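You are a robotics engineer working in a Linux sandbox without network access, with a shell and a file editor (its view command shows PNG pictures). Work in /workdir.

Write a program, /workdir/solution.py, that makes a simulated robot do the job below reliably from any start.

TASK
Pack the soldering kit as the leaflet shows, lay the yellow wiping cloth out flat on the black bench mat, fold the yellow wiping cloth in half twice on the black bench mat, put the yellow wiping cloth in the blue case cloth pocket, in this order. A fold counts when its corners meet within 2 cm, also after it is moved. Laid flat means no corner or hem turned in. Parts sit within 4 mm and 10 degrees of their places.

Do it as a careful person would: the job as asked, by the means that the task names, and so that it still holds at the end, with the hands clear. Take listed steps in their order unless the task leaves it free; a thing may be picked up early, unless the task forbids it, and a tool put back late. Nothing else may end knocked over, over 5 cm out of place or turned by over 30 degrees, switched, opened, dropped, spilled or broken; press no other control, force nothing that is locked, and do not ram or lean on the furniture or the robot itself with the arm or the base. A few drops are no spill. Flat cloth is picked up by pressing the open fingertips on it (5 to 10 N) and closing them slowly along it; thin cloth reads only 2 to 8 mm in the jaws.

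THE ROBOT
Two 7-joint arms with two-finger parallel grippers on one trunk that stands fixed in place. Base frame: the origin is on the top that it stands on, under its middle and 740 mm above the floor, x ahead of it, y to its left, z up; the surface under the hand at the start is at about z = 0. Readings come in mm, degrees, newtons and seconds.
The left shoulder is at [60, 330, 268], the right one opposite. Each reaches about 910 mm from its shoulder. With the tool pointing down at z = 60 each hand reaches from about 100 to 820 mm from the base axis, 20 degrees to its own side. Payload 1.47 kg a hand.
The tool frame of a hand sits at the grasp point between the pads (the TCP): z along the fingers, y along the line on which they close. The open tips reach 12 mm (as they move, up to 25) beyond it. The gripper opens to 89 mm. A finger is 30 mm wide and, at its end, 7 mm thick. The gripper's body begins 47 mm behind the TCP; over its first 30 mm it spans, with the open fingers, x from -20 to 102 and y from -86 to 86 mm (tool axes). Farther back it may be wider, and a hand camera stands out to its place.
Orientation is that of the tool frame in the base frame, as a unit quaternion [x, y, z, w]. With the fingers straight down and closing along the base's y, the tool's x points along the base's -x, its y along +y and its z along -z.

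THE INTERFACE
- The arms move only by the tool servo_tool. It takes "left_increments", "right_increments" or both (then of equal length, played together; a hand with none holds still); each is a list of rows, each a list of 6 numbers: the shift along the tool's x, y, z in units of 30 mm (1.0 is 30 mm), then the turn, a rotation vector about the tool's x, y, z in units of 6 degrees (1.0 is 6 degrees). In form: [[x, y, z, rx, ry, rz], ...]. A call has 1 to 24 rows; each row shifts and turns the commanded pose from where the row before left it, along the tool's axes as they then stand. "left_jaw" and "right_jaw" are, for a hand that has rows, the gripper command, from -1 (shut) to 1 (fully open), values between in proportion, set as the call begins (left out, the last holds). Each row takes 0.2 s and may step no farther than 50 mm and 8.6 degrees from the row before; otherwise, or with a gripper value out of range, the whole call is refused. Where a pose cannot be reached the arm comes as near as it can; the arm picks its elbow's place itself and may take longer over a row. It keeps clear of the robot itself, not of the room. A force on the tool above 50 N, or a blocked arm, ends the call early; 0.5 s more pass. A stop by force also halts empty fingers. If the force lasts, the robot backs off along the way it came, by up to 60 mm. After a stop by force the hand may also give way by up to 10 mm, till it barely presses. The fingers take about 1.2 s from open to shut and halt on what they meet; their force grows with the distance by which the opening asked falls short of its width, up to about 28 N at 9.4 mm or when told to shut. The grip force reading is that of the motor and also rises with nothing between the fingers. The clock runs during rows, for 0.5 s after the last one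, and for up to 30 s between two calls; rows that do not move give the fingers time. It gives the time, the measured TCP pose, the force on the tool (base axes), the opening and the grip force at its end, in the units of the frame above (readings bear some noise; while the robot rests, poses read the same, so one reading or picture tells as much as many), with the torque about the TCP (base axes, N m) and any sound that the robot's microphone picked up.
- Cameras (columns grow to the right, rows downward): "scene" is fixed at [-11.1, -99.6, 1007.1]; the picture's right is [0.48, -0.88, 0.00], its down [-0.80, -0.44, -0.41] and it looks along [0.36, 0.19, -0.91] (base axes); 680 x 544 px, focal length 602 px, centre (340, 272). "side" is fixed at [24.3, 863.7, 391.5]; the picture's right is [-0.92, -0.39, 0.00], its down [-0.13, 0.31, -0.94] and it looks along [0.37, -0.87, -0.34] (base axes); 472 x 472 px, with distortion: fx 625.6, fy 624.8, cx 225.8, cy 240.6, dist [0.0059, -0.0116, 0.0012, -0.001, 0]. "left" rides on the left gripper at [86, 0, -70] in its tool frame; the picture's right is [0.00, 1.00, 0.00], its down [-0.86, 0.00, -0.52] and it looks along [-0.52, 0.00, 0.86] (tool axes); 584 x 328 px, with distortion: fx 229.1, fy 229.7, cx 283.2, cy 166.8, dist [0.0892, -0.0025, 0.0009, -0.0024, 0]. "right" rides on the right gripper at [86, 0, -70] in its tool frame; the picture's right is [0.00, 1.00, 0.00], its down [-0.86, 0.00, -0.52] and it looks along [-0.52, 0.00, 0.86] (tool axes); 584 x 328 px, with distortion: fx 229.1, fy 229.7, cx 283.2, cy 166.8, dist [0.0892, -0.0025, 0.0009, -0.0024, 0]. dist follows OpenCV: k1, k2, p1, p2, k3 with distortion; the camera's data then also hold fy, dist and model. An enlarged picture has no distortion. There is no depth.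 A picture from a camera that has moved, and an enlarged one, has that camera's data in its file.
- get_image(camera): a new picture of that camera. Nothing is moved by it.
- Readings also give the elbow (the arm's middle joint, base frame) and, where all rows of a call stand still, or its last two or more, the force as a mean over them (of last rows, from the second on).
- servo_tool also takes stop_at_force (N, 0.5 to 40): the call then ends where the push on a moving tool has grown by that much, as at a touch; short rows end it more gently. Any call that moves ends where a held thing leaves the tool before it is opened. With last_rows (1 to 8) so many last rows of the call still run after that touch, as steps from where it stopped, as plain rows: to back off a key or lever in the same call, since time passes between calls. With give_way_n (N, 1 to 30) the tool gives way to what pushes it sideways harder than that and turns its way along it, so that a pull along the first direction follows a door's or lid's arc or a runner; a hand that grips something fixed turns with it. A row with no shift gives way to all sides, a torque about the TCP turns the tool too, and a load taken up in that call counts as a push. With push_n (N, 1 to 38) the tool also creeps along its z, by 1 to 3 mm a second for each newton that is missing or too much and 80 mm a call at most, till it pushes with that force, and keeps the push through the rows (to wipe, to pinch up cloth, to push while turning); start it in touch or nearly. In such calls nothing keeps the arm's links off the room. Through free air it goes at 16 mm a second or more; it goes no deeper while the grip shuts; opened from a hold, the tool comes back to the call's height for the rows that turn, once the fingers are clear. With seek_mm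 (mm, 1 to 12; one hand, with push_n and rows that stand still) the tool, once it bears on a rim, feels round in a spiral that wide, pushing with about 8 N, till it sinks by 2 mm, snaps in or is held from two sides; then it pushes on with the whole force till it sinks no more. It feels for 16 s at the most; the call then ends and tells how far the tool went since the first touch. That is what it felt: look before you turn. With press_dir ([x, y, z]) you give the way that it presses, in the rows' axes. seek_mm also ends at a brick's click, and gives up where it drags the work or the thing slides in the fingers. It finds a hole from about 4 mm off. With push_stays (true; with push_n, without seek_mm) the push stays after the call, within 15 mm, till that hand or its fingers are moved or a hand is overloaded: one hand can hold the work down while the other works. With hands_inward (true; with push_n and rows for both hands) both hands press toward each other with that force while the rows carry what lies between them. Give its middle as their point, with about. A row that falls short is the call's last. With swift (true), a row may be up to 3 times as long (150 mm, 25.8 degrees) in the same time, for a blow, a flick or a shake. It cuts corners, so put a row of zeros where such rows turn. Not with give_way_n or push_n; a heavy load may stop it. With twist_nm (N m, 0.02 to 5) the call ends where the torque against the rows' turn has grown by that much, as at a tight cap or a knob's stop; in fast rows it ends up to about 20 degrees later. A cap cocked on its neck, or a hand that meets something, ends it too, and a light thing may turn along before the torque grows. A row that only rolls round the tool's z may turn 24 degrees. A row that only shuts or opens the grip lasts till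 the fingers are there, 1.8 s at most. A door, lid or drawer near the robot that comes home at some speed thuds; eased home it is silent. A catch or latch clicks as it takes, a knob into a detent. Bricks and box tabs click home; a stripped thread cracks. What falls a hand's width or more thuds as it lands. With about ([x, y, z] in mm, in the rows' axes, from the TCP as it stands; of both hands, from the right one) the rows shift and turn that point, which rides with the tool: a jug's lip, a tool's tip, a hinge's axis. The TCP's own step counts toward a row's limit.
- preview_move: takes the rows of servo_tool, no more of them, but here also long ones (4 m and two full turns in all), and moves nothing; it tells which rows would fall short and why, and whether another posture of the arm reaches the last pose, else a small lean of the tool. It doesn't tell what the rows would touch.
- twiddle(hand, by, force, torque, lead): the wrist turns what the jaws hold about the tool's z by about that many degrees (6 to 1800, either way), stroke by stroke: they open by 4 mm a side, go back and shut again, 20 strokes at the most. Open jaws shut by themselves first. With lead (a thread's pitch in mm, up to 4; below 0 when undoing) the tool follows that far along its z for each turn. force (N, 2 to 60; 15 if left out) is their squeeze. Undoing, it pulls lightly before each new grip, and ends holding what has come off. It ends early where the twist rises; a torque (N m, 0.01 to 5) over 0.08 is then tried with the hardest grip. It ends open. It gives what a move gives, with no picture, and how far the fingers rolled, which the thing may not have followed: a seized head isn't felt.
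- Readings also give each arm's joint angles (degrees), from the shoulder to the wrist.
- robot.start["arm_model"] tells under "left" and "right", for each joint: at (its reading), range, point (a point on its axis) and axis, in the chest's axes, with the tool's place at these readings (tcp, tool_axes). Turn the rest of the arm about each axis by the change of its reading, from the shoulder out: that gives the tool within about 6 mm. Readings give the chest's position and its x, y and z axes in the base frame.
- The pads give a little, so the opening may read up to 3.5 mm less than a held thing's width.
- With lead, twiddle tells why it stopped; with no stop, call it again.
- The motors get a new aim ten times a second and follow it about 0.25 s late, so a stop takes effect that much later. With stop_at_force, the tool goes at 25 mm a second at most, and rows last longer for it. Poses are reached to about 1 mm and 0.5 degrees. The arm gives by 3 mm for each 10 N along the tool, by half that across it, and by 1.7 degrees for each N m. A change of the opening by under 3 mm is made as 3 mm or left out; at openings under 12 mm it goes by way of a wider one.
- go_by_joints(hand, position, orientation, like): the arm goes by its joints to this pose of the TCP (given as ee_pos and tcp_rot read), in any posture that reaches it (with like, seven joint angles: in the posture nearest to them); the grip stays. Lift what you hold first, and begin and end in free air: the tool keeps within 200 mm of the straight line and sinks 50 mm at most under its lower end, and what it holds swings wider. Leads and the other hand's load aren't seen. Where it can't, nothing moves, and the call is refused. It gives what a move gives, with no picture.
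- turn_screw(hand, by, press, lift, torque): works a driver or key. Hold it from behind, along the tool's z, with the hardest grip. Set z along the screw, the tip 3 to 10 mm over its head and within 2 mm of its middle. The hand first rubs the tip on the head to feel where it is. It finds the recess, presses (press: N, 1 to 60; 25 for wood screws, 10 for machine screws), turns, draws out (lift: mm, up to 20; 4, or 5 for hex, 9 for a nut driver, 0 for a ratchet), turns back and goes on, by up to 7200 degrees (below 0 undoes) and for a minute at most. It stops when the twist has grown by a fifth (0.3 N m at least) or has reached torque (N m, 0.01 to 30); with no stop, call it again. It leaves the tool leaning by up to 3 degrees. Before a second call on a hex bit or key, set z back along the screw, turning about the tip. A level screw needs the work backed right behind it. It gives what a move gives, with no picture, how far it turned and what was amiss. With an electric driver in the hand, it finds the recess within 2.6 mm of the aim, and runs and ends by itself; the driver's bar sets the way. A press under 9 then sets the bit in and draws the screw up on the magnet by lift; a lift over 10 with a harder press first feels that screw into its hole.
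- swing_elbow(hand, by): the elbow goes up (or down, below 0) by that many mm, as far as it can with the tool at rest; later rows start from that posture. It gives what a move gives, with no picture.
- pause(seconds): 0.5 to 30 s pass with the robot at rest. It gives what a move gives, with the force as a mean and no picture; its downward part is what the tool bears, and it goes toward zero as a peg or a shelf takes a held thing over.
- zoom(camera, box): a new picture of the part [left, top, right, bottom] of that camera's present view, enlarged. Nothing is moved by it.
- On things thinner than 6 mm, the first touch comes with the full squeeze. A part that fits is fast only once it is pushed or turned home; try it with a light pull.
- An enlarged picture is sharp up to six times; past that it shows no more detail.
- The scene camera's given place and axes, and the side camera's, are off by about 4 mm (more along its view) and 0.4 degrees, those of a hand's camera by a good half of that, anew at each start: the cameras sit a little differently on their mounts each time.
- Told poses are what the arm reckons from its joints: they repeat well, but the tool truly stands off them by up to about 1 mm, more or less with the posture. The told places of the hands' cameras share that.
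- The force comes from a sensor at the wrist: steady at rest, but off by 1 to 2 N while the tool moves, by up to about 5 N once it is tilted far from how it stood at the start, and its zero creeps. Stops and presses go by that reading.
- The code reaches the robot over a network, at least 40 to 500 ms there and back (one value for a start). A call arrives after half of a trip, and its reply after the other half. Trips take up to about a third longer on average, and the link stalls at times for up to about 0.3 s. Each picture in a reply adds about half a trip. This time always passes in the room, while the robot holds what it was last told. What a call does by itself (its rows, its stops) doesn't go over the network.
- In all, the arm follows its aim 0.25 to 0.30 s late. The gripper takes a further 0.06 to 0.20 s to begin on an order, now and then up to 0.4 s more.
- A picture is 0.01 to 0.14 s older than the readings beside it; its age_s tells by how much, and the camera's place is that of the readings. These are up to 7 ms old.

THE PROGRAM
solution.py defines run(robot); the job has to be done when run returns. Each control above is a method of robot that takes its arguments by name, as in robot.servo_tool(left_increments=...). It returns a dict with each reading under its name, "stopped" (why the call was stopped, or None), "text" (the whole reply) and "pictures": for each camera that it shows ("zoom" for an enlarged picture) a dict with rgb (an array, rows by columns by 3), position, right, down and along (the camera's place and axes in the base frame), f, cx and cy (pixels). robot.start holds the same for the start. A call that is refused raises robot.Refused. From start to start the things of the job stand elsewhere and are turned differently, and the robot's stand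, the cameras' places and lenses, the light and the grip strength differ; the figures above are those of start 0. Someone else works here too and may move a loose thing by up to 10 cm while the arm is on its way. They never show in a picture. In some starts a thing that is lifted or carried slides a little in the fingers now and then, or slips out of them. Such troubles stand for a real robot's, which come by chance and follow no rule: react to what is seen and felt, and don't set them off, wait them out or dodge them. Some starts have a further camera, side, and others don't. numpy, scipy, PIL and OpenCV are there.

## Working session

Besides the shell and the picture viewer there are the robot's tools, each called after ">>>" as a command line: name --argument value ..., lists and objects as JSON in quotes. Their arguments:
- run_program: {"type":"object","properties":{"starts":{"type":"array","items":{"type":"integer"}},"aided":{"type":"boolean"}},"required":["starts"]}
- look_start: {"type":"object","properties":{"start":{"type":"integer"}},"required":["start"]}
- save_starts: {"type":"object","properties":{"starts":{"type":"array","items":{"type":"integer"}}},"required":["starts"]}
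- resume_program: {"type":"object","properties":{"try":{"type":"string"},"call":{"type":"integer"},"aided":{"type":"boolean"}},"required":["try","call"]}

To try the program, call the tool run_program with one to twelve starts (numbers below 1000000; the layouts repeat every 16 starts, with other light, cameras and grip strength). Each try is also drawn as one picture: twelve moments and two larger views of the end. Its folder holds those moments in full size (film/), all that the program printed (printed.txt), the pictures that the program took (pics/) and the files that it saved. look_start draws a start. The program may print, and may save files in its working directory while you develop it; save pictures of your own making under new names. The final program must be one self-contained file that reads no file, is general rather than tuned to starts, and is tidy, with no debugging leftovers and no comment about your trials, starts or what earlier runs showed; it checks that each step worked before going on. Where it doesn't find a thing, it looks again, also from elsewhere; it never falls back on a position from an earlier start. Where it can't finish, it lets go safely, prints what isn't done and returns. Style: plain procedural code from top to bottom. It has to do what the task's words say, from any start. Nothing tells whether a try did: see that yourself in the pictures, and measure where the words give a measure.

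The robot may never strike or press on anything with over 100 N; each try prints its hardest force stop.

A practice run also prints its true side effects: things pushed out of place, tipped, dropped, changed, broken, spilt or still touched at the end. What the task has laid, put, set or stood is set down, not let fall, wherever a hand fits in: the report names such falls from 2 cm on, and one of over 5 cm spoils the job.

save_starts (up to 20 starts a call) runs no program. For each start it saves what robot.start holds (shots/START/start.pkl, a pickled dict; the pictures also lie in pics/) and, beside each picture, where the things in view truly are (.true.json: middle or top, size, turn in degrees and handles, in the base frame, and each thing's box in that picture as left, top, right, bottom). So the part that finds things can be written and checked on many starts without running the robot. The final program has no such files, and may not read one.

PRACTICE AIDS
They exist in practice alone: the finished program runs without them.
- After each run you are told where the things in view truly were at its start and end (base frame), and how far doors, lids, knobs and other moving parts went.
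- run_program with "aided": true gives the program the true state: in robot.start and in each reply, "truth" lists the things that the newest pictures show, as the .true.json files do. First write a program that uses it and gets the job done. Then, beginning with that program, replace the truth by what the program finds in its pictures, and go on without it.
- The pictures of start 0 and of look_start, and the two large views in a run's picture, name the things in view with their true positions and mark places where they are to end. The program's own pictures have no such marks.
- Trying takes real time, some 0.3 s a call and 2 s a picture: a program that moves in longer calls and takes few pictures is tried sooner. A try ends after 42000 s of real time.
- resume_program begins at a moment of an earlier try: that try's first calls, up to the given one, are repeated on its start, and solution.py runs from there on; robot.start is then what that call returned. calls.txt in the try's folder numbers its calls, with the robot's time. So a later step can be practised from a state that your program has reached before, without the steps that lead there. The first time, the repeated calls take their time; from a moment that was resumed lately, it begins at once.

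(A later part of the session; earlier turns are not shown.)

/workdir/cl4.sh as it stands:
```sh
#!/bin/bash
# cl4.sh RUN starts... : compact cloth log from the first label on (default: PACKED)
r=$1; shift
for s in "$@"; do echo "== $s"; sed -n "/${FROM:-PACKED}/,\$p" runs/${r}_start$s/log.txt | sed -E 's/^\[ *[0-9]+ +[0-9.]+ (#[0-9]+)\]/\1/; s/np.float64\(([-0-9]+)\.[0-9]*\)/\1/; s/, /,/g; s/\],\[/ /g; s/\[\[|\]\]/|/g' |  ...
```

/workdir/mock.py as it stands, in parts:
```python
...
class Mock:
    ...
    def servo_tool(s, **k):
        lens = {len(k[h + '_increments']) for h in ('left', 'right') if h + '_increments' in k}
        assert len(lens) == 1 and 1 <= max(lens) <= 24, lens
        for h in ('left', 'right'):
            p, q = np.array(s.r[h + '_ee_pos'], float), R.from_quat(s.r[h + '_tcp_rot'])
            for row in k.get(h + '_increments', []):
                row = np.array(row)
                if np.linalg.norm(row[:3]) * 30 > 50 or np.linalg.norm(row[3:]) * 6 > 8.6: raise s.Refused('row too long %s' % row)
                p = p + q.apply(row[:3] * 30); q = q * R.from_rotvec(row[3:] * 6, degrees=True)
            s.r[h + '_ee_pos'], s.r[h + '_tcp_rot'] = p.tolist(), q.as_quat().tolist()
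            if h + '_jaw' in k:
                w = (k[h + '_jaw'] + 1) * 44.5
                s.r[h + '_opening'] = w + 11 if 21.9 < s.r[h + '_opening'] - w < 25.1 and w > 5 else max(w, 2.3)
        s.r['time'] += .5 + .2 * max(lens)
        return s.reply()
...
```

```bash
cd /workdir; sed -i 's/max(w, 2.3)/max(w, 3.0)/' mock.py; timeout 500 python3 mock.py 14; grep -v -e rewinding -e " cloth" /tmp/mock/x_start14/log.txt | tail -12 | cut -c1-110
```

```text
Not done: the cloth is not in the pocket
14 ok, sim 441
[  24 307.1 #371]   pinched 2 [(3.0, 0.1), (3.0, 0.0)]
[  24 339.5 #392]   drag left [ -0.7 -22.8] None
[  24 361.3 #411]   pinched 2 [(3.0, 0.1), (3.0, 0.0)]
[  25 378.4 #425] FOLDED [338.  134.  344.  134.1]
[  25 389.1 #434]   pinched 1 [(3.0, 0.0)]
[  25 389.1 #436]   behind 0.69 T [[-110, -134, 16], [-133, -318, 1], [139, -348, 1], [150, -119, 3]] 0.64
[  25 393.6 #438]   held [ 40.7 129.3] T [[-110, -134, 16], [-133, -318, 1], [139, -348, 1], [150, -119, 3]] 0
[  25 394.9 #440]   open T [[-110, -134, 16], [-133, -318, 1], [139, -348, 1], [150, -119, 3]] 0.64
[  25 396.6 #442]   wiped 17.67 T [[-110, -134, 16], [-133, -318, 1], [139, -348, 1], [150, -119, 3]] 0.64
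[  25 404.3 #450] FOLDED [170.8 126.3 181.2 144. ]
[  25 416.4 #459]   pinched 1 [(3.0, 0.1)]
[  25 424.6 #462]   turned T [[-110, -134, 16], [-133, -318, 1], [139, -348, 1], [150, -119, 3]] 0.64
```

>>> run_program --starts '[66,77,69,88,95,81,100,107,102,119,121,115]' --aided true

```text
start 66: the program ran to its end; ended at 745 s after 410 calls; force stops 0; side effects: none; picture: runs/038_start66/film.png
truly, at the start (base frame, mm): orange gas can middle [353.0, -46.0, 55.0], turned 63.0 degrees; heat gel bottle middle [300.0, 157.0, 40.0], turned 151.0 degrees; red fitting brush middle [269.0, 68.0, 13.0], turned -103.0 degrees; blue fitting brush middle [240.0, -13.0, 13.0], turned -92.0 degrees; small flux tin middle [386.0, 68.0, 18.0], turned -91.0 degrees; green solder reel middle [393.0, 159.0, 23.0], turned 167.0 degrees; red tape spool middle [424.0, -3.0, 14.0], turned -36.0 degrees; brown abrasive block middle [174.0, -62.0, 15.0], turned -7.0 degrees; small olive box middle [197.0, 145.0, 16.0], turned -27.0 degrees; yellow wiping cloth middle [309.0, -221.0, 6.0], its own corners [[175.0, -148.0, 3.0], [168.0, -327.0, 1.0], [441.0, -354.0, 1.0], [446.0, -119.0, 4.0]], 64% lying open; black bench mat top [322.0, 0.0, 2.0], turned 90.0 degrees; blue case cloth pocket top [431.0, 330.0, 4.0], turned 90.0 degrees; soldering kit leaflet middle [595.0, -10.0, 133.0], turned -90.0 degrees; blue soldering case middle [345.0, 330.0, 19.0], turned -90.0 degrees; yellow pipe tail middle [363.0, -386.0, 49.0], turned 90.0 degrees; blue pipe tail middle [311.0, -386.0, 49.0], turned 90.0 degrees
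truly, at the end (base frame, mm): orange gas can middle [315.0, 405.0, 57.0], turned 66.0 degrees; heat gel bottle middle [315.0, 343.0, 42.0], turned 150.0 degrees; red fitting brush middle [314.0, 291.0, 64.0], turned -180.0 degrees; blue fitting brush middle [314.0, 249.0, 64.0], turned 180.0 degrees; small flux tin middle [252.0, 401.0, 20.0], turned -122.0 degrees; green solder reel middle [252.0, 326.0, 25.0], turned 169.0 degrees; red tape spool middle [253.0, 257.0, 16.0], turned -23.0 degrees; brown abrasive block middle [196.0, 378.0, 17.0], turned -89.0 degrees; small olive box middle [196.0, 275.0, 18.0], turned -90.0 degrees; yellow wiping cloth middle [432.0, 343.0, 10.0], its own corners [[512.0, 266.0, 5.0], [492.0, 258.0, 8.0], [492.0, 271.0, 10.0], [459.0, 248.0, 14.0]], 27% lying open; black bench mat top [322.0, 0.0, 2.0], turned 90.0 degrees; blue case cloth pocket top [431.0, 330.0, 4.0], turned 90.0 degrees; manifold leaflet middle [509.0, -670.0, 133.0], turned -90.0 degrees; new cartridge middle [205.0, 665.0, 30.0], turned 90.0 degrees; push-fit stop end middle [194.0, -553.0, 15.0], turned 90.0 degrees; blue pipe tail middle [311.0, -386.0, 49.0], turned 90.0 degrees

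start 77: the program ran to its end; ended at 784 s after 493 calls; force stops 0; side effects: none; picture: runs/038_start77/film.png
truly, at the start (base frame, mm): orange gas can middle [250.0, 136.0, 55.0], turned -14.0 degrees; heat gel bottle middle [410.0, 126.0, 40.0], turned 23.0 degrees; red fitting brush middle [288.0, 69.0, 13.0], turned -90.0 degrees; blue fitting brush middle [286.0, -3.0, 13.0], turned -90.0 degrees; small flux tin middle [402.0, 56.0, 18.0], turned -2.0 degrees; green solder reel middle [356.0, -70.0, 23.0], turned 85.0 degrees; red tape spool middle [154.0, 45.0, 14.0], turned 54.0 degrees; brown abrasive block middle [247.0, -91.0, 15.0], turned -33.0 degrees; small olive box middle [165.0, 146.0, 16.0], turned -16.0 degrees; yellow wiping cloth middle [339.0, -221.0, 10.0], its own corners [[207.0, -139.0, 3.0], [196.0, -319.0, 1.0], [468.0, -352.0, 1.0], [479.0, -119.0, 3.0]], 64% lying open; black bench mat top [323.0, 0.0, 2.0], turned 90.0 degrees; blue case cloth pocket top [431.0, 330.0, 4.0], turned 90.0 degrees; soldering kit leaflet middle [595.0, -10.0, 133.0], turned -90.0 degrees; blue soldering case middle [345.0, 330.0, 19.0], turned -90.0 degrees; yellow pipe tail middle [363.0, -386.0, 49.0], turned 90.0 degrees; blue pipe tail middle [311.0, -386.0, 49.0], turned 90.0 degrees
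truly, at the end (base frame, mm): orange gas can middle [315.0, 405.0, 57.0], turned -112.0 degrees; heat gel bottle middle [315.0, 343.0, 42.0], turned 23.0 degrees; red fitting brush middle [316.0, 293.0, 64.0], turned 179.0 degrees; blue fitting brush middle [315.0, 248.0, 64.0], turned 179.0 degrees; small flux tin middle [253.0, 400.0, 20.0], turned -75.0 degrees; green solder reel middle [254.0, 326.0, 25.0], turned 85.0 degrees; red tape spool middle [252.0, 257.0, 16.0], turned 52.0 degrees; brown abrasive block middle [196.0, 378.0, 17.0], turned -90.0 degrees; small olive box middle [196.0, 276.0, 18.0], turned -90.0 degrees; yellow wiping cloth middle [429.0, 338.0, 9.0], its own corners [[501.0, 254.0, 7.0], [493.0, 254.0, 11.0], [485.0, 275.0, 14.0], [473.0, 247.0, 7.0]], 27% lying open; black bench mat top [323.0, 0.0, 2.0], turned 90.0 degrees; blue case cloth pocket top [432.0, 330.0, 4.0], turned 90.0 degrees; manifold leaflet middle [509.0, -670.0, 133.0], turned -90.0 degrees; new cartridge middle [205.0, 665.0, 30.0], turned 90.0 degrees; blue pipe tail middle [311.0, -386.0, 49.0], turned 90.0 degrees; yellow pipe tail middle [363.0, -386.0, 49.0], turned 90.0 degrees

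start 69: the program ran to its end; ended at 556 s after 346 calls; force stops 0; side effects: none; picture: runs/038_start69/film.png
truly, at the start (base frame, mm): orange gas can middle [145.0, -132.0, 54.0], turned -35.0 degrees; heat gel bottle middle [379.0, -120.0, 40.0], turned -20.0 degrees; red fitting brush middle [277.0, -82.0, 13.0], turned -87.0 degrees; blue fitting brush middle [264.0, -140.0, 13.0], turned -88.0 degrees; small flux tin middle [361.0, -231.0, 18.0], turned -56.0 degrees; green solder reel middle [396.0, -11.0, 23.0], turned 60.0 degrees; red tape spool middle [308.0, -7.0, 14.0], turned 142.0 degrees; brown abrasive block middle [266.0, -235.0, 15.0], turned 95.0 degrees; small olive box middle [193.0, 25.0, 16.0], turned -14.0 degrees; yellow wiping cloth middle [297.0, -385.0, 9.0], its own corners [[164.0, -305.0, 3.0], [154.0, -486.0, 1.0], [426.0, -516.0, 1.0], [434.0, -282.0, 3.0]], 64% lying open; black bench mat top [323.0, -150.0, 2.0], turned 90.0 degrees; blue case cloth pocket top [431.0, 180.0, 4.0], turned 90.0 degrees; yellow pipe tail middle [363.0, -536.0, 49.0], turned 90.0 degrees; blue pipe tail middle [311.0, -536.0, 49.0], turned 90.0 degrees; white pipe liner middle [363.0, -584.0, 17.0], turned 90.0 degrees; red pipe tail middle [259.0, -536.0, 49.0], turned 90.0 degrees
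truly, at the end (base frame, mm): orange gas can middle [315.0, 255.0, 57.0], turned -34.0 degrees; heat gel bottle middle [315.0, 194.0, 42.0], turned -20.0 degrees; red fitting brush middle [315.0, 142.0, 64.0], turned -179.0 degrees; blue fitting brush middle [315.0, 97.0, 64.0], turned -180.0 degrees; small flux tin middle [252.0, 250.0, 20.0], turned -57.0 degrees; green solder reel middle [254.0, 176.0, 25.0], turned 59.0 degrees; red tape spool middle [252.0, 108.0, 16.0], turned 141.0 degrees; brown abrasive block middle [196.0, 228.0, 17.0], turned 89.0 degrees; small olive box middle [196.0, 126.0, 18.0], turned -90.0 degrees; yellow wiping cloth middle [427.0, 191.0, 9.0], its own corners [[499.0, 105.0, 7.0], [479.0, 106.0, 12.0], [494.0, 125.0, 11.0], [475.0, 99.0, 7.0]], 28% lying open; black bench mat top [323.0, -150.0, 2.0], turned 90.0 degrees; blue case cloth pocket top [431.0, 180.0, 4.0], turned 90.0 degrees; pressure reducer leaflet middle [468.0, 655.0, 133.0], turned -90.0 degrees; blue pipe tail middle [311.0, -536.0, 49.0], turned 90.0 degrees; yellow pipe tail middle [363.0, -536.0, 49.0], turned 90.0 degrees; red pipe tail middle [259.0, -536.0, 49.0], turned 90.0 degrees

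start 88: the program ran to its end; ended at 961 s after 688 calls; force stops 0; side effects: none; picture: runs/038_start88/film.png
truly, at the start (base frame, mm): orange gas can middle [393.0, 209.0, 55.0], turned 156.0 degrees; heat gel bottle middle [258.0, 232.0, 40.0], turned -124.0 degrees; red fitting brush middle [275.0, 175.0, 13.0], turned -90.0 degrees; blue fitting brush middle [278.0, 135.0, 13.0], turned -90.0 degrees; small flux tin middle [440.0, 27.0, 18.0], turned -74.0 degrees; green solder reel middle [411.0, 129.0, 23.0], turned -109.0 degrees; red tape spool middle [297.0, 6.0, 14.0], turned -52.0 degrees; brown abrasive block middle [185.0, 56.0, 15.0], turned 13.0 degrees; small olive box middle [153.0, 169.0, 16.0], turned -138.0 degrees; yellow wiping cloth middle [262.0, -131.0, 9.0], its own corners [[128.0, -57.0, 1.0], [123.0, -239.0, 1.0], [396.0, -259.0, 1.0], [395.0, -24.0, 3.0]], 63% lying open; black bench mat top [322.0, 100.0, 2.0], turned 90.0 degrees; blue case cloth pocket top [431.0, 430.0, 4.0], turned 90.0 degrees; soldering kit leaflet middle [595.0, 90.0, 133.0], turned -90.0 degrees; blue soldering case middle [345.0, 430.0, 19.0], turned -90.0 degrees; yellow pipe tail middle [363.0, -286.0, 49.0], turned 90.0 degrees; blue pipe tail middle [311.0, -286.0, 49.0], turned 90.0 degrees
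truly, at the end (base frame, mm): orange gas can middle [315.0, 503.0, 57.0], turned 157.0 degrees; heat gel bottle middle [315.0, 443.0, 42.0], turned -124.0 degrees; red fitting brush middle [315.0, 392.0, 64.0], turned -180.0 degrees; blue fitting brush middle [314.0, 348.0, 64.0], turned 180.0 degrees; small flux tin middle [253.0, 501.0, 20.0], turned -74.0 degrees; green solder reel middle [252.0, 426.0, 25.0], turned -109.0 degrees; red tape spool middle [252.0, 357.0, 16.0], turned -51.0 degrees; brown abrasive block middle [185.0, 56.0, 15.0], turned 13.0 degrees; small olive box middle [149.0, 170.0, 16.0], turned -134.0 degrees; yellow wiping cloth middle [262.0, -131.0, 9.0], its own corners [[128.0, -57.0, 1.0], [123.0, -239.0, 1.0], [396.0, -259.0, 1.0], [395.0, -24.0, 3.0]], 63% lying open; black bench mat top [322.0, 100.0, 2.0], turned 90.0 degrees; blue case cloth pocket top [431.0, 430.0, 4.0], turned 90.0 degrees; manifold leaflet middle [509.0, -570.0, 133.0], turned -90.0 degrees; yellow valve handle middle [188.0, -610.0, 10.0], turned -99.0 degrees; blue soldering case middle [345.0, 430.0, 19.0], turned -90.0 degrees; new cartridge middle [205.0, 765.0, 30.0], turned 90.0 degrees
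Not done: the olive box is not packed

start 95: the program ran to its end; ended at 573 s after 351 calls; force stops 0; side effects: none; picture: runs/038_start95/film.png
truly, at the start (base frame, mm): orange gas can middle [439.0, -145.0, 55.0], turned 21.0 degrees; heat gel bottle middle [458.0, 14.0, 40.0], turned 153.0 degrees; red fitting brush middle [272.0, -26.0, 13.0], turned -97.0 degrees; blue fitting brush middle [237.0, -79.0, 13.0], turned -85.0 degrees; small flux tin middle [353.0, -159.0, 18.0], turned -89.0 degrees; green solder reel middle [388.0, -37.0, 23.0], turned -59.0 degrees; red tape spool middle [203.0, 37.0, 14.0], turned -10.0 degrees; brown abrasive block middle [301.0, 50.0, 15.0], turned -175.0 degrees; small olive box middle [260.0, -192.0, 16.0], turned -12.0 degrees; yellow wiping cloth middle [309.0, -321.0, 6.0], its own corners [[175.0, -248.0, 3.0], [168.0, -427.0, 1.0], [441.0, -454.0, 1.0], [446.0, -219.0, 4.0]], 64% lying open; black bench mat top [323.0, -100.0, 2.0], turned 90.0 degrees; blue case cloth pocket top [431.0, 230.0, 4.0], turned 90.0 degrees; soldering kit leaflet middle [595.0, -110.0, 133.0], turned -90.0 degrees; yellow pipe tail middle [363.0, -486.0, 49.0], turned 90.0 degrees; blue pipe tail middle [311.0, -486.0, 49.0], turned 90.0 degrees; red pipe tail middle [259.0, -486.0, 49.0], turned 90.0 degrees
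truly, at the end (base frame, mm): orange gas can middle [315.0, 305.0, 57.0], turned 21.0 degrees; heat gel bottle middle [316.0, 243.0, 42.0], turned 154.0 degrees; red fitting brush middle [315.0, 192.0, 64.0], turned 178.0 degrees; blue fitting brush middle [316.0, 148.0, 64.0], turned 179.0 degrees; small flux tin middle [254.0, 300.0, 20.0], turned -90.0 degrees; green solder reel middle [252.0, 227.0, 25.0], turned -60.0 degrees; red tape spool middle [251.0, 158.0, 16.0], turned -11.0 degrees; brown abrasive block middle [195.0, 279.0, 17.0], turned 90.0 degrees; small olive box middle [196.0, 175.0, 18.0], turned -90.0 degrees; yellow wiping cloth middle [429.0, 244.0, 10.0], its own corners [[476.0, 152.0, 5.0], [499.0, 172.0, 13.0], [505.0, 188.0, 9.0], [456.0, 153.0, 10.0]], 25% lying open; black bench mat top [323.0, -100.0, 2.0], turned 90.0 degrees; blue case cloth pocket top [431.0, 230.0, 4.0], turned 90.0 degrees; pressure reducer leaflet middle [468.0, 705.0, 133.0], turned -90.0 degrees; blue pipe tail middle [311.0, -486.0, 49.0], turned 90.0 degrees; yellow pipe tail middle [363.0, -486.0, 49.0], turned 90.0 degrees; red pipe tail middle [259.0, -486.0, 49.0], turned 90.0 degrees

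start 81: the program ran to its end; ended at 647 s after 480 calls; force stops 0; side effects: none; picture: runs/038_start81/film.png
truly, at the start (base frame, mm): orange gas can middle [440.0, -15.0, 55.0], turned 139.0 degrees; heat gel bottle middle [247.0, -41.0, 40.0], turned -171.0 degrees; red fitting brush middle [275.0, 75.0, 13.0], turned -90.0 degrees; blue fitting brush middle [287.0, 26.0, 13.0], turned -93.0 degrees; small flux tin middle [424.0, 115.0, 18.0], turned -41.0 degrees; green solder reel middle [227.0, 134.0, 23.0], turned 167.0 degrees; red tape spool middle [327.0, 139.0, 14.0], turned 10.0 degrees; brown abrasive block middle [147.0, 41.0, 15.0], turned 78.0 degrees; small olive box middle [148.0, 140.0, 16.0], turned -98.0 degrees; yellow wiping cloth middle [303.0, -231.0, 9.0], its own corners [[169.0, -156.0, 3.0], [162.0, -336.0, 1.0], [435.0, -362.0, 1.0], [440.0, -127.0, 3.0]], 64% lying open; black bench mat top [322.0, 0.0, 2.0], turned 90.0 degrees; blue case cloth pocket top [431.0, 330.0, 4.0], turned 90.0 degrees; blue soldering case middle [345.0, 330.0, 19.0], turned -90.0 degrees; soldering kit leaflet middle [595.0, -10.0, 133.0], turned -90.0 degrees; yellow pipe tail middle [363.0, -386.0, 49.0], turned 90.0 degrees; blue pipe tail middle [311.0, -386.0, 49.0], turned 90.0 degrees
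truly, at the end (base frame, mm): orange gas can middle [315.0, 405.0, 57.0], turned 139.0 degrees; heat gel bottle middle [315.0, 343.0, 42.0], turned -171.0 degrees; red fitting brush middle [315.0, 291.0, 64.0], turned 178.0 degrees; blue fitting brush middle [315.0, 248.0, 64.0], turned 177.0 degrees; small flux tin middle [252.0, 400.0, 20.0], turned -41.0 degrees; green solder reel middle [252.0, 326.0, 25.0], turned 167.0 degrees; red tape spool middle [252.0, 257.0, 16.0], turned 12.0 degrees; brown abrasive block middle [195.0, 378.0, 17.0], turned 90.0 degrees; small olive box middle [195.0, 275.0, 18.0], turned -90.0 degrees; yellow wiping cloth middle [353.0, -2.0, 6.0], its own corners [[288.0, 165.0, 5.0], [301.0, -162.0, 5.0], [320.0, -165.0, 9.0], [291.0, 156.0, 3.0]], 47% lying open; black bench mat top [322.0, 0.0, 2.0], turned 90.0 degrees; blue case cloth pocket top [431.0, 330.0, 4.0], turned 90.0 degrees; manifold leaflet middle [509.0, -670.0, 133.0], turned -90.0 degrees; blue pipe tail middle [311.0, -386.0, 49.0], turned 90.0 degrees; yellow pipe tail middle [363.0, -386.0, 49.0], turned 90.0 degrees; pressure reducer leaflet middle [468.0, 805.0, 133.0], turned -90.0 degrees
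Not done: the cloth is not folded

start 100: the program ran to its end; ended at 1028 s after 565 calls; force stops 0; side effects: none; picture: runs/038_start100/film.png
truly, at the start (base frame, mm): orange gas can middle [437.0, 115.0, 55.0], turned 47.0 degrees; heat gel bottle middle [234.0, 137.0, 40.0], turned 13.0 degrees; red fitting brush middle [278.0, 67.0, 13.0], turned -98.0 degrees; blue fitting brush middle [273.0, 3.0, 13.0], turned -80.0 degrees; small flux tin middle [424.0, -74.0, 18.0], turned 137.0 degrees; green solder reel middle [349.0, 143.0, 23.0], turned -91.0 degrees; red tape spool middle [253.0, -90.0, 14.0], turned -122.0 degrees; brown abrasive block middle [158.0, 26.0, 15.0], turned -56.0 degrees; small olive box middle [383.0, 38.0, 16.0], turned 100.0 degrees; yellow wiping cloth middle [309.0, -221.0, 6.0], its own corners [[175.0, -148.0, 3.0], [167.0, -327.0, 1.0], [441.0, -354.0, 1.0], [446.0, -120.0, 4.0]], 64% lying open; black bench mat top [322.0, 0.0, 2.0], turned 90.0 degrees; blue case cloth pocket top [431.0, 330.0, 4.0], turned 90.0 degrees; soldering kit leaflet middle [595.0, -10.0, 133.0], turned -90.0 degrees; blue soldering case middle [345.0, 330.0, 19.0], turned -90.0 degrees; yellow pipe tail middle [363.0, -386.0, 49.0], turned 90.0 degrees; blue pipe tail middle [311.0, -386.0, 49.0], turned 90.0 degrees
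truly, at the end (base frame, mm): orange gas can middle [315.0, 405.0, 57.0], turned 45.0 degrees; heat gel bottle middle [315.0, 343.0, 42.0], turned 14.0 degrees; red fitting brush middle [315.0, 293.0, 64.0], turned 179.0 degrees; blue fitting brush middle [315.0, 249.0, 64.0], turned -178.0 degrees; small flux tin middle [252.0, 400.0, 20.0], turned 133.0 degrees; green solder reel middle [253.0, 326.0, 25.0], turned -94.0 degrees; red tape spool middle [253.0, 256.0, 16.0], turned -123.0 degrees; brown abrasive block middle [196.0, 377.0, 17.0], turned 90.0 degrees; small olive box middle [196.0, 275.0, 18.0], turned 90.0 degrees; yellow wiping cloth middle [426.0, 347.0, 8.0], its own corners [[484.0, 249.0, 7.0], [492.0, 273.0, 7.0], [494.0, 283.0, 9.0], [471.0, 253.0, 6.0]], 28% lying open; black bench mat top [322.0, 0.0, 2.0], turned 90.0 degrees; blue case cloth pocket top [432.0, 330.0, 4.0], turned 90.0 degrees; manifold leaflet middle [509.0, -670.0, 133.0], turned -90.0 degrees; new cartridge middle [205.0, 665.0, 30.0], turned 90.0 degrees; blue pipe tail middle [311.0, -386.0, 49.0], turned 90.0 degrees; yellow pipe tail middle [363.0, -386.0, 49.0], turned 90.0 degrees
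solution.py:1130: UserWarning: Gimbal lock detected. Setting third angle to zero since it is not possible to uniquely determine all angles.
  if not pick_up(job, name, plan):

start 107: the program ran to its end; ended at 569 s after 346 calls; force stops 0; side effects: none; picture: runs/038_start107/film.png
truly, at the start (base frame, mm): orange gas can middle [417.0, -236.0, 55.0], turned -126.0 degrees; heat gel bottle middle [177.0, -150.0, 40.0], turned 168.0 degrees; red fitting brush middle [275.0, -120.0, 13.0], turned -89.0 degrees; blue fitting brush middle [278.0, -178.0, 13.0], turned -83.0 degrees; small flux tin middle [385.0, -162.0, 18.0], turned 90.0 degrees; green solder reel middle [430.0, -90.0, 23.0], turned 159.0 degrees; red tape spool middle [346.0, -257.0, 14.0], turned 71.0 degrees; brown abrasive block middle [208.0, -238.0, 15.0], turned 170.0 degrees; small olive box middle [268.0, -49.0, 16.0], turned -135.0 degrees; yellow wiping cloth middle [309.0, -421.0, 6.0], its own corners [[175.0, -348.0, 3.0], [168.0, -527.0, 1.0], [441.0, -554.0, 1.0], [446.0, -319.0, 4.0]], 64% lying open; black bench mat top [323.0, -200.0, 2.0], turned 90.0 degrees; blue case cloth pocket top [431.0, 130.0, 4.0], turned 90.0 degrees; soldering kit leaflet middle [595.0, -210.0, 133.0], turned -90.0 degrees; blue pipe tail middle [311.0, -586.0, 49.0], turned 90.0 degrees; red pipe tail middle [259.0, -586.0, 49.0], turned 90.0 degrees; yellow pipe tail middle [363.0, -586.0, 49.0], turned 90.0 degrees
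truly, at the end (base frame, mm): orange gas can middle [314.0, 204.0, 57.0], turned -127.0 degrees; heat gel bottle middle [314.0, 144.0, 42.0], turned 169.0 degrees; red fitting brush middle [315.0, 92.0, 64.0], turned 177.0 degrees; blue fitting brush middle [316.0, 48.0, 64.0], turned 178.0 degrees; small flux tin middle [253.0, 201.0, 20.0], turned 90.0 degrees; green solder reel middle [254.0, 126.0, 25.0], turned 159.0 degrees; red tape spool middle [251.0, 57.0, 16.0], turned 74.0 degrees; brown abrasive block middle [195.0, 177.0, 17.0], turned 91.0 degrees; small olive box middle [197.0, 75.0, 18.0], turned -90.0 degrees; yellow wiping cloth middle [431.0, 143.0, 10.0], its own corners [[502.0, 64.0, 5.0], [496.0, 63.0, 9.0], [502.0, 79.0, 7.0], [490.0, 63.0, 5.0]], 26% lying open; black bench mat top [323.0, -200.0, 2.0], turned 90.0 degrees; blue case cloth pocket top [431.0, 130.0, 4.0], turned 90.0 degrees; pressure reducer leaflet middle [468.0, 605.0, 133.0], turned -90.0 degrees; blue pipe tail middle [311.0, -586.0, 49.0], turned 90.0 degrees; yellow pipe tail middle [363.0, -586.0, 49.0], turned 90.0 degrees; red pipe tail middle [259.0, -586.0, 49.0], turned 90.0 degrees

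start 102: the program ran to its end; ended at 586 s after 376 calls; force stops 1, the hardest at 50 N; side effects: none; picture: runs/038_start102/film.png
truly, at the start (base frame, mm): orange gas can middle [426.0, -42.0, 55.0], turned -14.0 degrees; heat gel bottle middle [400.0, 42.0, 40.0], turned 58.0 degrees; red fitting brush middle [299.0, 78.0, 13.0], turned -91.0 degrees; blue fitting brush middle [295.0, 28.0, 13.0], turned -90.0 degrees; small flux tin middle [338.0, -61.0, 18.0], turned -90.0 degrees; green solder reel middle [388.0, 146.0, 23.0], turned -134.0 degrees; red tape spool middle [233.0, -70.0, 14.0], turned 8.0 degrees; brown abrasive block middle [169.0, -12.0, 15.0], turned 106.0 degrees; small olive box middle [293.0, 140.0, 16.0], turned -148.0 degrees; yellow wiping cloth middle [309.0, -221.0, 6.0], its own corners [[175.0, -148.0, 3.0], [168.0, -327.0, 1.0], [441.0, -354.0, 1.0], [446.0, -119.0, 4.0]], 64% lying open; black bench mat top [322.0, 0.0, 2.0], turned 90.0 degrees; blue case cloth pocket top [431.0, 330.0, 4.0], turned 90.0 degrees; yellow pipe tail middle [363.0, -386.0, 49.0], turned 90.0 degrees; blue pipe tail middle [311.0, -386.0, 49.0], turned 90.0 degrees; red pipe tail middle [259.0, -386.0, 49.0], turned 90.0 degrees; soldering kit leaflet middle [595.0, -10.0, 133.0], turned -90.0 degrees
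truly, at the end (base frame, mm): orange gas can middle [314.0, 404.0, 57.0], turned -13.0 degrees; heat gel bottle middle [315.0, 343.0, 42.0], turned 59.0 degrees; red fitting brush middle [314.0, 293.0, 64.0], turned -176.0 degrees; blue fitting brush middle [315.0, 248.0, 64.0], turned -180.0 degrees; small flux tin middle [252.0, 400.0, 20.0], turned -91.0 degrees; green solder reel middle [252.0, 326.0, 25.0], turned -134.0 degrees; red tape spool middle [253.0, 257.0, 16.0], turned 9.0 degrees; brown abrasive block middle [197.0, 379.0, 17.0], turned 90.0 degrees; small olive box middle [196.0, 275.0, 18.0], turned -89.0 degrees; yellow wiping cloth middle [427.0, 320.0, 15.0], its own corners [[416.0, 231.0, 53.0], [404.0, 227.0, 46.0], [520.0, 296.0, 5.0], [468.0, 244.0, 12.0]], 28% lying open; black bench mat top [322.0, 0.0, 2.0], turned 90.0 degrees; blue case cloth pocket top [431.0, 330.0, 4.0], turned 90.0 degrees; manifold leaflet middle [509.0, -670.0, 133.0], turned -90.0 degrees; new cartridge middle [205.0, 665.0, 30.0], turned 90.0 degrees; blue pipe tail middle [311.0, -386.0, 49.0], turned 90.0 degrees; yellow pipe tail middle [363.0, -386.0, 49.0], turned 90.0 degrees

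start 119: the program ran to its end; ended at 715 s after 481 calls; force stops 1, the hardest at 50 N; side effects: none; picture: runs/038_start119/film.png
truly, at the start (base frame, mm): orange gas can middle [412.0, 37.0, 55.0], turned 143.0 degrees; heat gel bottle middle [316.0, 139.0, 40.0], turned -6.0 degrees; red fitting brush middle [275.0, 75.0, 13.0], turned -90.0 degrees; blue fitting brush middle [299.0, 27.0, 13.0], turned -87.0 degrees; small flux tin middle [343.0, -44.0, 18.0], turned 78.0 degrees; green solder reel middle [194.0, 127.0, 23.0], turned 86.0 degrees; red tape spool middle [417.0, 113.0, 14.0], turned -161.0 degrees; brown abrasive block middle [213.0, -64.0, 15.0], turned -103.0 degrees; small olive box middle [252.0, 148.0, 16.0], turned -88.0 degrees; yellow wiping cloth middle [321.0, -236.0, 10.0], its own corners [[188.0, -158.0, 3.0], [180.0, -338.0, 1.0], [453.0, -365.0, 1.0], [459.0, -132.0, 3.0]], 64% lying open; black bench mat top [322.0, 0.0, 2.0], turned 90.0 degrees; blue case cloth pocket top [431.0, 330.0, 4.0], turned 90.0 degrees; soldering kit leaflet middle [595.0, -10.0, 133.0], turned -90.0 degrees; yellow pipe tail middle [363.0, -386.0, 49.0], turned 90.0 degrees; blue pipe tail middle [311.0, -386.0, 49.0], turned 90.0 degrees; blue soldering case middle [345.0, 330.0, 19.0], turned -90.0 degrees
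truly, at the end (base frame, mm): orange gas can middle [314.0, 405.0, 57.0], turned 144.0 degrees; heat gel bottle middle [314.0, 343.0, 42.0], turned -6.0 degrees; red fitting brush middle [316.0, 292.0, 64.0], turned 157.0 degrees; blue fitting brush middle [315.0, 248.0, 64.0], turned 176.0 degrees; small flux tin middle [253.0, 400.0, 20.0], turned 81.0 degrees; green solder reel middle [252.0, 326.0, 25.0], turned 86.0 degrees; red tape spool middle [253.0, 256.0, 16.0], turned -149.0 degrees; brown abrasive block middle [195.0, 377.0, 17.0], turned -90.0 degrees; small olive box middle [196.0, 276.0, 18.0], turned -90.0 degrees; yellow wiping cloth middle [422.0, 315.0, 16.0], its own corners [[401.0, 184.0, 56.0], [413.0, 217.0, 51.0], [497.0, 269.0, 5.0], [493.0, 253.0, 5.0]], 30% lying open; black bench mat top [322.0, 0.0, 2.0], turned 90.0 degrees; blue case cloth pocket top [431.0, 330.0, 4.0], turned 90.0 degrees; manifold leaflet middle [509.0, -670.0, 133.0], turned -90.0 degrees; new cartridge middle [205.0, 665.0, 30.0], turned 90.0 degrees; blue pipe tail middle [311.0, -386.0, 49.0], turned 90.0 degrees; push-fit stop end middle [194.0, -553.0, 15.0], turned 90.0 degrees
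Not done: the cloth is not in the pocket

start 121: the program ran to its end; ended at 762 s after 451 calls; force stops 1, the hardest at 50 N; side effects: none; picture: runs/038_start121/film.png
truly, at the start (base frame, mm): orange gas can middle [422.0, 76.0, 55.0], turned -108.0 degrees; heat gel bottle middle [442.0, 143.0, 40.0], turned -30.0 degrees; red fitting brush middle [272.0, 73.0, 13.0], turned -88.0 degrees; blue fitting brush middle [283.0, 17.0, 13.0], turned -102.0 degrees; small flux tin middle [434.0, -56.0, 18.0], turned -84.0 degrees; green solder reel middle [345.0, 158.0, 23.0], turned -143.0 degrees; red tape spool middle [342.0, -101.0, 14.0], turned 2.0 degrees; brown abrasive block middle [157.0, -32.0, 15.0], turned 14.0 degrees; small olive box middle [204.0, 136.0, 16.0], turned -97.0 degrees; yellow wiping cloth middle [309.0, -221.0, 6.0], its own corners [[175.0, -148.0, 3.0], [168.0, -327.0, 1.0], [441.0, -354.0, 1.0], [446.0, -119.0, 4.0]], 64% lying open; black bench mat top [322.0, 0.0, 2.0], turned 90.0 degrees; blue case cloth pocket top [431.0, 330.0, 4.0], turned 90.0 degrees; soldering kit leaflet middle [595.0, -10.0, 133.0], turned -90.0 degrees; blue soldering case middle [345.0, 330.0, 19.0], turned -90.0 degrees; yellow pipe tail middle [363.0, -386.0, 49.0], turned 90.0 degrees; blue pipe tail middle [311.0, -386.0, 49.0], turned 90.0 degrees
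truly, at the end (base frame, mm): orange gas can middle [315.0, 405.0, 57.0], turned -108.0 degrees; heat gel bottle middle [315.0, 343.0, 42.0], turned -31.0 degrees; red fitting brush middle [315.0, 292.0, 64.0], turned 180.0 degrees; blue fitting brush middle [315.0, 249.0, 64.0], turned -180.0 degrees; small flux tin middle [251.0, 400.0, 20.0], turned -84.0 degrees; green solder reel middle [252.0, 326.0, 25.0], turned -142.0 degrees; red tape spool middle [254.0, 258.0, 16.0], turned 17.0 degrees; brown abrasive block middle [196.0, 378.0, 17.0], turned -90.0 degrees; small olive box middle [195.0, 275.0, 18.0], turned -90.0 degrees; yellow wiping cloth middle [418.0, 318.0, 16.0], its own corners [[406.0, 225.0, 42.0], [403.0, 227.0, 43.0], [488.0, 267.0, 5.0], [467.0, 245.0, 16.0]], 26% lying open; black bench mat top [322.0, 0.0, 2.0], turned 90.0 degrees; blue case cloth pocket top [431.0, 330.0, 4.0], turned 90.0 degrees; manifold leaflet middle [509.0, -670.0, 133.0], turned -90.0 degrees; new cartridge middle [205.0, 665.0, 30.0], turned 90.0 degrees; blue pipe tail middle [311.0, -386.0, 49.0], turned 90.0 degrees; pressure reducer leaflet middle [468.0, 805.0, 133.0], turned -90.0 degrees

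start 115: the program ran to its end; ended at 757 s after 484 calls; force stops 2, the hardest at 50 N; side effects: none; picture: runs/038_start115/film.png
truly, at the start (base frame, mm): orange gas can middle [390.0, 125.0, 55.0], turned 40.0 degrees; heat gel bottle middle [376.0, 191.0, 40.0], turned 178.0 degrees; red fitting brush middle [274.0, 161.0, 13.0], turned -105.0 degrees; blue fitting brush middle [271.0, 101.0, 13.0], turned -94.0 degrees; small flux tin middle [361.0, 23.0, 18.0], turned -59.0 degrees; green solder reel middle [417.0, 264.0, 23.0], turned 90.0 degrees; red tape spool middle [172.0, 187.0, 14.0], turned -177.0 degrees; brown abrasive block middle [213.0, 31.0, 15.0], turned -50.0 degrees; small olive box middle [217.0, 251.0, 16.0], turned -154.0 degrees; yellow wiping cloth middle [256.0, -123.0, 10.0], its own corners [[124.0, -45.0, 1.0], [117.0, -227.0, 1.0], [390.0, -250.0, 1.0], [392.0, -16.0, 3.0]], 64% lying open; black bench mat top [323.0, 100.0, 2.0], turned 90.0 degrees; blue case cloth pocket top [431.0, 430.0, 4.0], turned 90.0 degrees; soldering kit leaflet middle [595.0, 90.0, 133.0], turned -90.0 degrees; blue soldering case middle [345.0, 430.0, 19.0], turned -90.0 degrees; yellow pipe tail middle [363.0, -286.0, 49.0], turned 90.0 degrees; blue pipe tail middle [311.0, -286.0, 49.0], turned 90.0 degrees
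truly, at the end (base frame, mm): orange gas can middle [315.0, 505.0, 57.0], turned 41.0 degrees; heat gel bottle middle [315.0, 443.0, 42.0], turned 178.0 degrees; red fitting brush middle [316.0, 392.0, 64.0], turned -63.0 degrees; blue fitting brush middle [315.0, 349.0, 64.0], turned -178.0 degrees; small flux tin middle [253.0, 500.0, 20.0], turned -58.0 degrees; green solder reel middle [253.0, 426.0, 25.0], turned 91.0 degrees; red tape spool middle [253.0, 357.0, 16.0], turned -132.0 degrees; brown abrasive block middle [196.0, 478.0, 17.0], turned -90.0 degrees; small olive box middle [196.0, 374.0, 18.0], turned -90.0 degrees; yellow wiping cloth middle [426.0, 443.0, 9.0], its own corners [[477.0, 344.0, 9.0], [487.0, 362.0, 7.0], [490.0, 372.0, 11.0], [466.0, 347.0, 7.0]], 28% lying open; black bench mat top [323.0, 100.0, 2.0], turned 90.0 degrees; blue case cloth pocket top [432.0, 430.0, 4.0], turned 90.0 degrees; manifold leaflet middle [509.0, -570.0, 133.0], turned -90.0 degrees; push-fit stop end middle [194.0, -559.0, 15.0], turned 90.0 degrees; yellow valve handle middle [188.0, -610.0, 10.0], turned -99.0 degrees; blue soldering case middle [345.0, 430.0, 19.0], turned -90.0 degrees
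```

```bash
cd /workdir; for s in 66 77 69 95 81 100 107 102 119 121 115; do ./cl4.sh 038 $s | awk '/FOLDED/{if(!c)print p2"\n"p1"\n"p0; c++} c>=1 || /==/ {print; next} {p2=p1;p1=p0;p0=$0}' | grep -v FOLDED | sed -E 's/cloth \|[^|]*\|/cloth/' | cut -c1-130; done
```

```text
== 66
#351 cloth 0.980 T |-131,174,3 -144,-158,3 126,-169,3 128,164,4| 0.98
#360   pinched 1 [(2.4,21.6),(2.4,22.0)]
#371 cloth 0.509 T |-30,168,5 -37,-168,12 -32,-176,10 -21,160,3| 0.52
#378   pinched 0 [(4.0,22.2)]
#379   behind 0.06 T |-34,164,5 -10,-155,49 -1,-159,32 -21,160,4| 0.46
#381   held [ 28.7 116.6] T |-34,165,5 -17,102,52 -2,97,38 -21,160,4| 0.26
#383   open T |-34,165,3 -32,166,4 -34,153,13 -21,160,3| 0.26
#385   wiped 30 T |-34,165,3 -32,167,4 -35,153,11 -21,160,3| 0.26
#390 cloth 0.254 T |-34,165,3 -32,167,4 -35,153,11 -21,160,3| 0.26
#397   pinched 0 [(3.6,22.3)]
#400   turned T |166,138,44 141,137,35 136,132,50 112,146,16| 0.07
#410 cloth 0.254 T |190,265,5 170,257,8 170,270,10 137,247,14| 0.27
#410 DONE
== 77
#432 cloth 0.989 T |-140,172,8 -143,-166,3 125,-167,3 125,168,3| 1.0
#441   pinched 1 [(2.3,28.1),(2.3,28.1)]
#452 cloth 0.499 T |-32,168,7 -32,-166,3 -8,-172,14 -18,163,4| 0.5
#461   pinched 1 [(3.5,24.3)]
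#462   behind 0.14 T |-33,167,8 -8,-162,21 12,-151,29 -18,163,4| 0.47
#464   held [ 33.1 115.3] T |-33,169,6 -14,84,25 -1,102,24 -18,163,3| 0.26
#466   open T |-33,169,6 -42,170,14 -21,152,11 -18,163,3| 0.27
#468   wiped 30 T |-33,169,6 -42,170,14 -22,152,11 -18,163,3| 0.27
#473 cloth 0.256 T |-33,169,6 -42,170,14 -21,152,11 -18,163,3| 0.27
#480   pinched 0 [(10.9,26.2)]
#483   turned T |150,143,30 136,139,30 121,138,50 123,149,19| 0.08
#493 cloth 0.256 T |179,255,7 171,255,11 163,276,14 151,248,7| 0.27
#493 DONE
== 69
#285 cloth 0.988 T |-144,162,6 -141,-173,3 125,-168,3 124,166,3| 1.0
#294   pinched 2 [(2.9,9.8),(2.9,7.9)]
#305 cloth 0.503 T |-34,162,3 -35,-172,9 -31,-178,8 -4,151,5| 0.51
#314   pinched 1 [(4.1,19.7)]
#315   behind 0.17 T |-35,160,3 -16,-169,20 -11,-170,16 -4,150,6| 0.47
#317   held [ 33.5 111.3] T |-36,161,6 -32,87,28 -30,86,22 -4,151,6| 0.26
#319   open T |-36,161,3 -41,160,13 -38,146,15 -4,151,4| 0.26
#321   wiped 30 T |-35,161,3 -41,160,13 -39,145,13 -4,151,4| 0.26
#326 cloth 0.252 T |-36,161,3 -41,160,13 -38,146,14 -4,151,4| 0.26
#333   pinched 0 [(11.5,18.3)]
#336   turned T |145,130,25 121,132,26 132,125,47 122,145,17| 0.06
#346 cloth 0.258 T |175,255,7 155,256,12 170,275,11 151,249,7| 0.28
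#346 DONE
== 95
#292 cloth 0.986 T |-144,161,6 -142,-175,3 126,-170,3 124,164,3| 1.0
#301   pinched 2 [(2.3,20.7),(2.3,19.1)]
#312 cloth 0.507 T |-32,168,7 -36,-168,11 -29,-176,9 -29,160,5| 0.52
#319   pinched 0 [(4.9,26.5)]
#320   behind 0.0 T |-32,167,7 -22,-163,26 -8,-165,24 -29,160,5| 0.48
#322   held [ 32.2 113.9] T |-32,168,5 -31,96,41 -20,85,24 -29,160,4| 0.27
#324   open T |-32,168,5 -40,159,6 -36,152,12 -29,160,4| 0.27
#326   wiped 30 T |-32,168,5 -40,159,6 -36,152,10 -29,160,4| 0.27
#331 cloth 0.259 T |-32,168,5 -40,159,6 -36,152,12 -29,160,4| 0.27
#338   pinched 0 [(3.6,28.0)]
#341   turned T |153,142,28 137,145,38 145,141,57 135,153,24| 0.06
#351 cloth 0.251 T |154,253,5 177,273,13 183,289,9 134,254,10| 0.25
#351 DONE
== 81
#410 cloth 0.991 T |-143,170,5 -143,-166,3 125,-166,3 122,169,3| 1.0
#419   pinched 2 [(2.4,21.9),(2.4,21.1)]
#430 cloth 0.512 T |-35,167,5 -35,-170,9 -28,-178,8 -32,158,3| 0.51
#437   pinched 0 [(8.4,23.5)]
#440   unjam 10.8 19.7 T |-35,166,5 -15,-162,36 -8,-169,25 -32,157,3| 0.47
#443   unjam 9.7 27.9 T |-35,166,5 -16,-158,37 -13,-172,23 -32,157,3| 0.48
#450 cloth 0.495 T |-35,166,5 -28,-169,8 -21,-176,8 -32,157,3| 0.49
#457   pinched 0 [(3.3,28.2)]
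#458   behind 0.56 T |-35,166,5 -12,-144,50 7,-146,35 -32,157,3| 0.45
#465 cloth 0.473 T |-35,166,5 -23,-161,5 -7,-164,7 -32,157,3| 0.48
#472   pinched 0 [(3.5,27.5)]
#473   behind 1.0 T |-35,166,5 -6,-141,49 12,-136,43 -32,157,3| 0.44
#480 cloth 0.470 T |-35,166,5 -22,-161,5 -3,-164,9 -32,157,3| 0.47
#480 NOT DONE the cloth is not folded
== 100
#506 cloth 0.986 T |-135,175,5 -143,-158,3 124,-169,3 126,166,4| 0.99
#515   pinched 1 [(2.4,27.5),(2.4,21.0)]
#526 cloth 0.511 T |-32,165,5 -30,-170,12 -26,-180,10 -28,156,4| 0.52
#533   pinched 0 [(3.1,28.4)]
#534   behind 0.29 T |-35,160,6 -9,-163,46 2,-165,37 -28,156,4| 0.47
#536   held [ 33.3 110.5] T |-35,160,6 -18,84,43 -17,83,36 -28,156,4| 0.26
#538   open T |-35,160,4 -34,164,6 -34,151,9 -28,156,3| 0.27
#540   wiped 30 T |-35,160,4 -34,164,6 -34,151,8 -28,156,3| 0.27
#545 cloth 0.251 T |-35,160,4 -34,164,6 -34,151,9 -28,156,3| 0.27
#552   pinched 0 [(3.1,28.3)]
#555   turned T |136,132,20 133,133,44 137,134,60 126,148,20| 0.08
#565 cloth 0.271 T |161,248,7 169,272,7 171,282,9 148,252,6| 0.28
#565 DONE
== 107
#285 cloth 0.994 T |-144,163,3 -142,-172,3 128,-167,3 122,166,3| 1.0
#294   pinched 2 [(2.3,15.8),(2.3,16.7)]
#305 cloth 0.512 T |-30,167,6 -35,-168,12 -31,-176,10 -26,160,4| 0.51
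#314   pinched 1 [(3.1,22.7)]
#315   behind 0.08 T |-33,161,8 -12,-158,44 -5,-161,33 -26,160,5| 0.46
#317   held [ 32. 110.] T |-34,161,7 -22,87,42 -8,84,42 -26,160,5| 0.26
#319   open T |-34,161,6 -36,163,7 -36,148,9 -26,160,4| 0.26
#321   wiped 30 T |-34,161,5 -36,163,5 -37,148,8 -26,160,3| 0.26
#326 cloth 0.254 T |-34,161,5 -36,163,6 -36,148,9 -26,160,4| 0.26
#333   pinched 0 [(3.6,22.9)]
#336   turned T |142,144,35 137,141,36 138,142,52 133,148,32| 0.08
#346 cloth 0.247 T |180,265,5 174,264,9 180,280,7 168,264,5| 0.26
#346 DONE
== 102
#315 cloth 0.989 T |-141,171,4 -141,-162,3 129,-168,3 126,167,3| 1.0
#324   pinched 2 [(2.8,12.9),(2.4,20.6)]
#335 cloth 0.511 T |-34,167,5 -35,-168,11 -29,-179,9 -29,156,4| 0.51
#344   pinched 1 [(4.0,5.0)]
#345   behind 0.18 T |-42,152,6 -17,-175,19 -15,-176,19 -29,156,5| 0.47
#347   held [ 32.2 110.7] T |-43,153,5 -25,76,30 0,70,35 -29,156,4| 0.25
#349   open T |-43,154,4 -43,162,9 -36,146,10 -29,156,4| 0.26
#351   wiped 30 T |-43,154,4 -43,162,8 -36,146,9 -29,156,4| 0.26
#356 cloth 0.253 T |-43,154,4 -43,162,8 -36,146,10 -29,156,4| 0.26
#363   pinched 0 [(8.0,25.7)]
#366   turned T |28,132,3 21,132,4 153,113,67 115,143,12| 0.11
#376 cloth 0.245 T |93,231,53 81,227,46 197,296,5 145,244,12| 0.28
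#376 DONE
== 119
#422 cloth 0.988 T |-140,175,3 -141,-160,3 129,-165,3 127,168,3| 1.0
#431   pinched 1 [(2.4,27.8),(2.4,27.9)]
#442 cloth 0.501 T |-19,168,5 -34,-166,10 -29,-185,10 -40,145,15| 0.52
#449   pinched 0 [(3.1,27.7)]
#450   behind 0.04 T |-19,168,5 -32,-147,41 -11,-163,43 -40,145,15| 0.47
#452   held [ 36.8 118.7] T |-18,168,3 -21,145,41 -17,102,34 -41,145,15| 0.25
#454   open T |-18,168,3 -28,162,7 -1,163,8 -41,145,15| 0.25
#456   wiped 30 T |-18,168,3 -28,162,7 -14,171,8 -41,145,15| 0.26
#461 cloth 0.252 T |-18,168,3 -28,162,6 -15,171,6 -41,145,15| 0.26
#468   pinched 0 [(9.2,26.0)]
#471   turned T |17,165,12 19,144,13 117,98,47 136,140,29| 0.09
#481 cloth 0.264 T |81,184,56 93,217,51 177,269,5 173,253,5| 0.3
#481 NOT DONE the cloth is not in the pocket
== 121
#368 cloth 0.973 T |-134,174,4 -141,-158,3 128,-169,3 130,165,3| 0.98
#377   pinched 2 [(2.4,21.0),(2.4,20.3)]
#388 cloth 0.507 T |-17,167,6 -35,-165,11 -29,-185,11 -37,145,16| 0.52
#397   pinched 1 [(8.8,25.5)]
#400   unjam 8.8 27.1 T |-21,157,10 -28,-169,32 -24,-184,16 -38,145,15| 0.5
#403   unjam 1.6 27.9 T |-21,157,10 -26,-173,21 -26,-185,12 -38,145,15| 0.5
#410 cloth 0.494 T |-21,157,10 -29,-176,12 -28,-185,10 -38,145,15| 0.5
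#419   pinched 1 [(3.1,23.2)]
#420   behind 0.0 T |-21,157,10 -16,-134,50 8,-144,45 -38,145,15| 0.45
#422   held [ 29.5 104.6] T |-21,158,6 -15,123,49 6,94,49 -39,145,15| 0.25
#424   open T |-21,158,3 -26,166,4 -24,155,16 -39,145,14| 0.25
#426   wiped 30 T |-21,158,4 -31,166,5 -28,156,10 -42,146,10| 0.27
#431 cloth 0.257 T |-21,158,4 -31,166,5 -28,156,10 -42,146,10| 0.27
#438   pinched 0 [(8.8,25.9)]
#441   turned T |76,166,3 52,141,3 124,126,43 118,148,20| 0.1
#451 cloth 0.245 T |86,224,42 83,226,43 168,266,5 147,244,16| 0.26
#451 DONE
== 115
#423 cloth 0.990 T |-142,165,3 -140,-169,3 129,-169,3 124,165,3| 0.99
#432   pinched 1 [(2.5,12.5),(2.5,21.2)]
#443 cloth 0.513 T |-34,165,5 -34,-171,11 -29,-179,9 -32,158,4| 0.52
#450   pinched 0 [(4.4,27.4)]
#451   behind 0.0 T |-35,162,5 -20,-167,25 -8,-171,22 -32,158,3| 0.48
#453   held [ 35.1 117.6] T |-35,163,6 -31,95,30 -26,90,18 -32,158,4| 0.26
#455   open T |-35,163,6 -37,159,8 -36,151,12 -32,158,4| 0.26
#457   wiped 30 T |-35,163,5 -38,159,7 -36,152,9 -32,158,4| 0.26
#462 cloth 0.256 T |-35,163,6 -37,159,8 -36,152,11 -32,158,4| 0.26
#471   pinched 1 [(3.2,28.1)]
#474   turned T |136,135,17 139,132,39 138,133,52 126,143,15| 0.07
#484 cloth 0.258 T |152,243,9 162,261,7 165,271,11 141,246,7| 0.28
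#484 DONE
```

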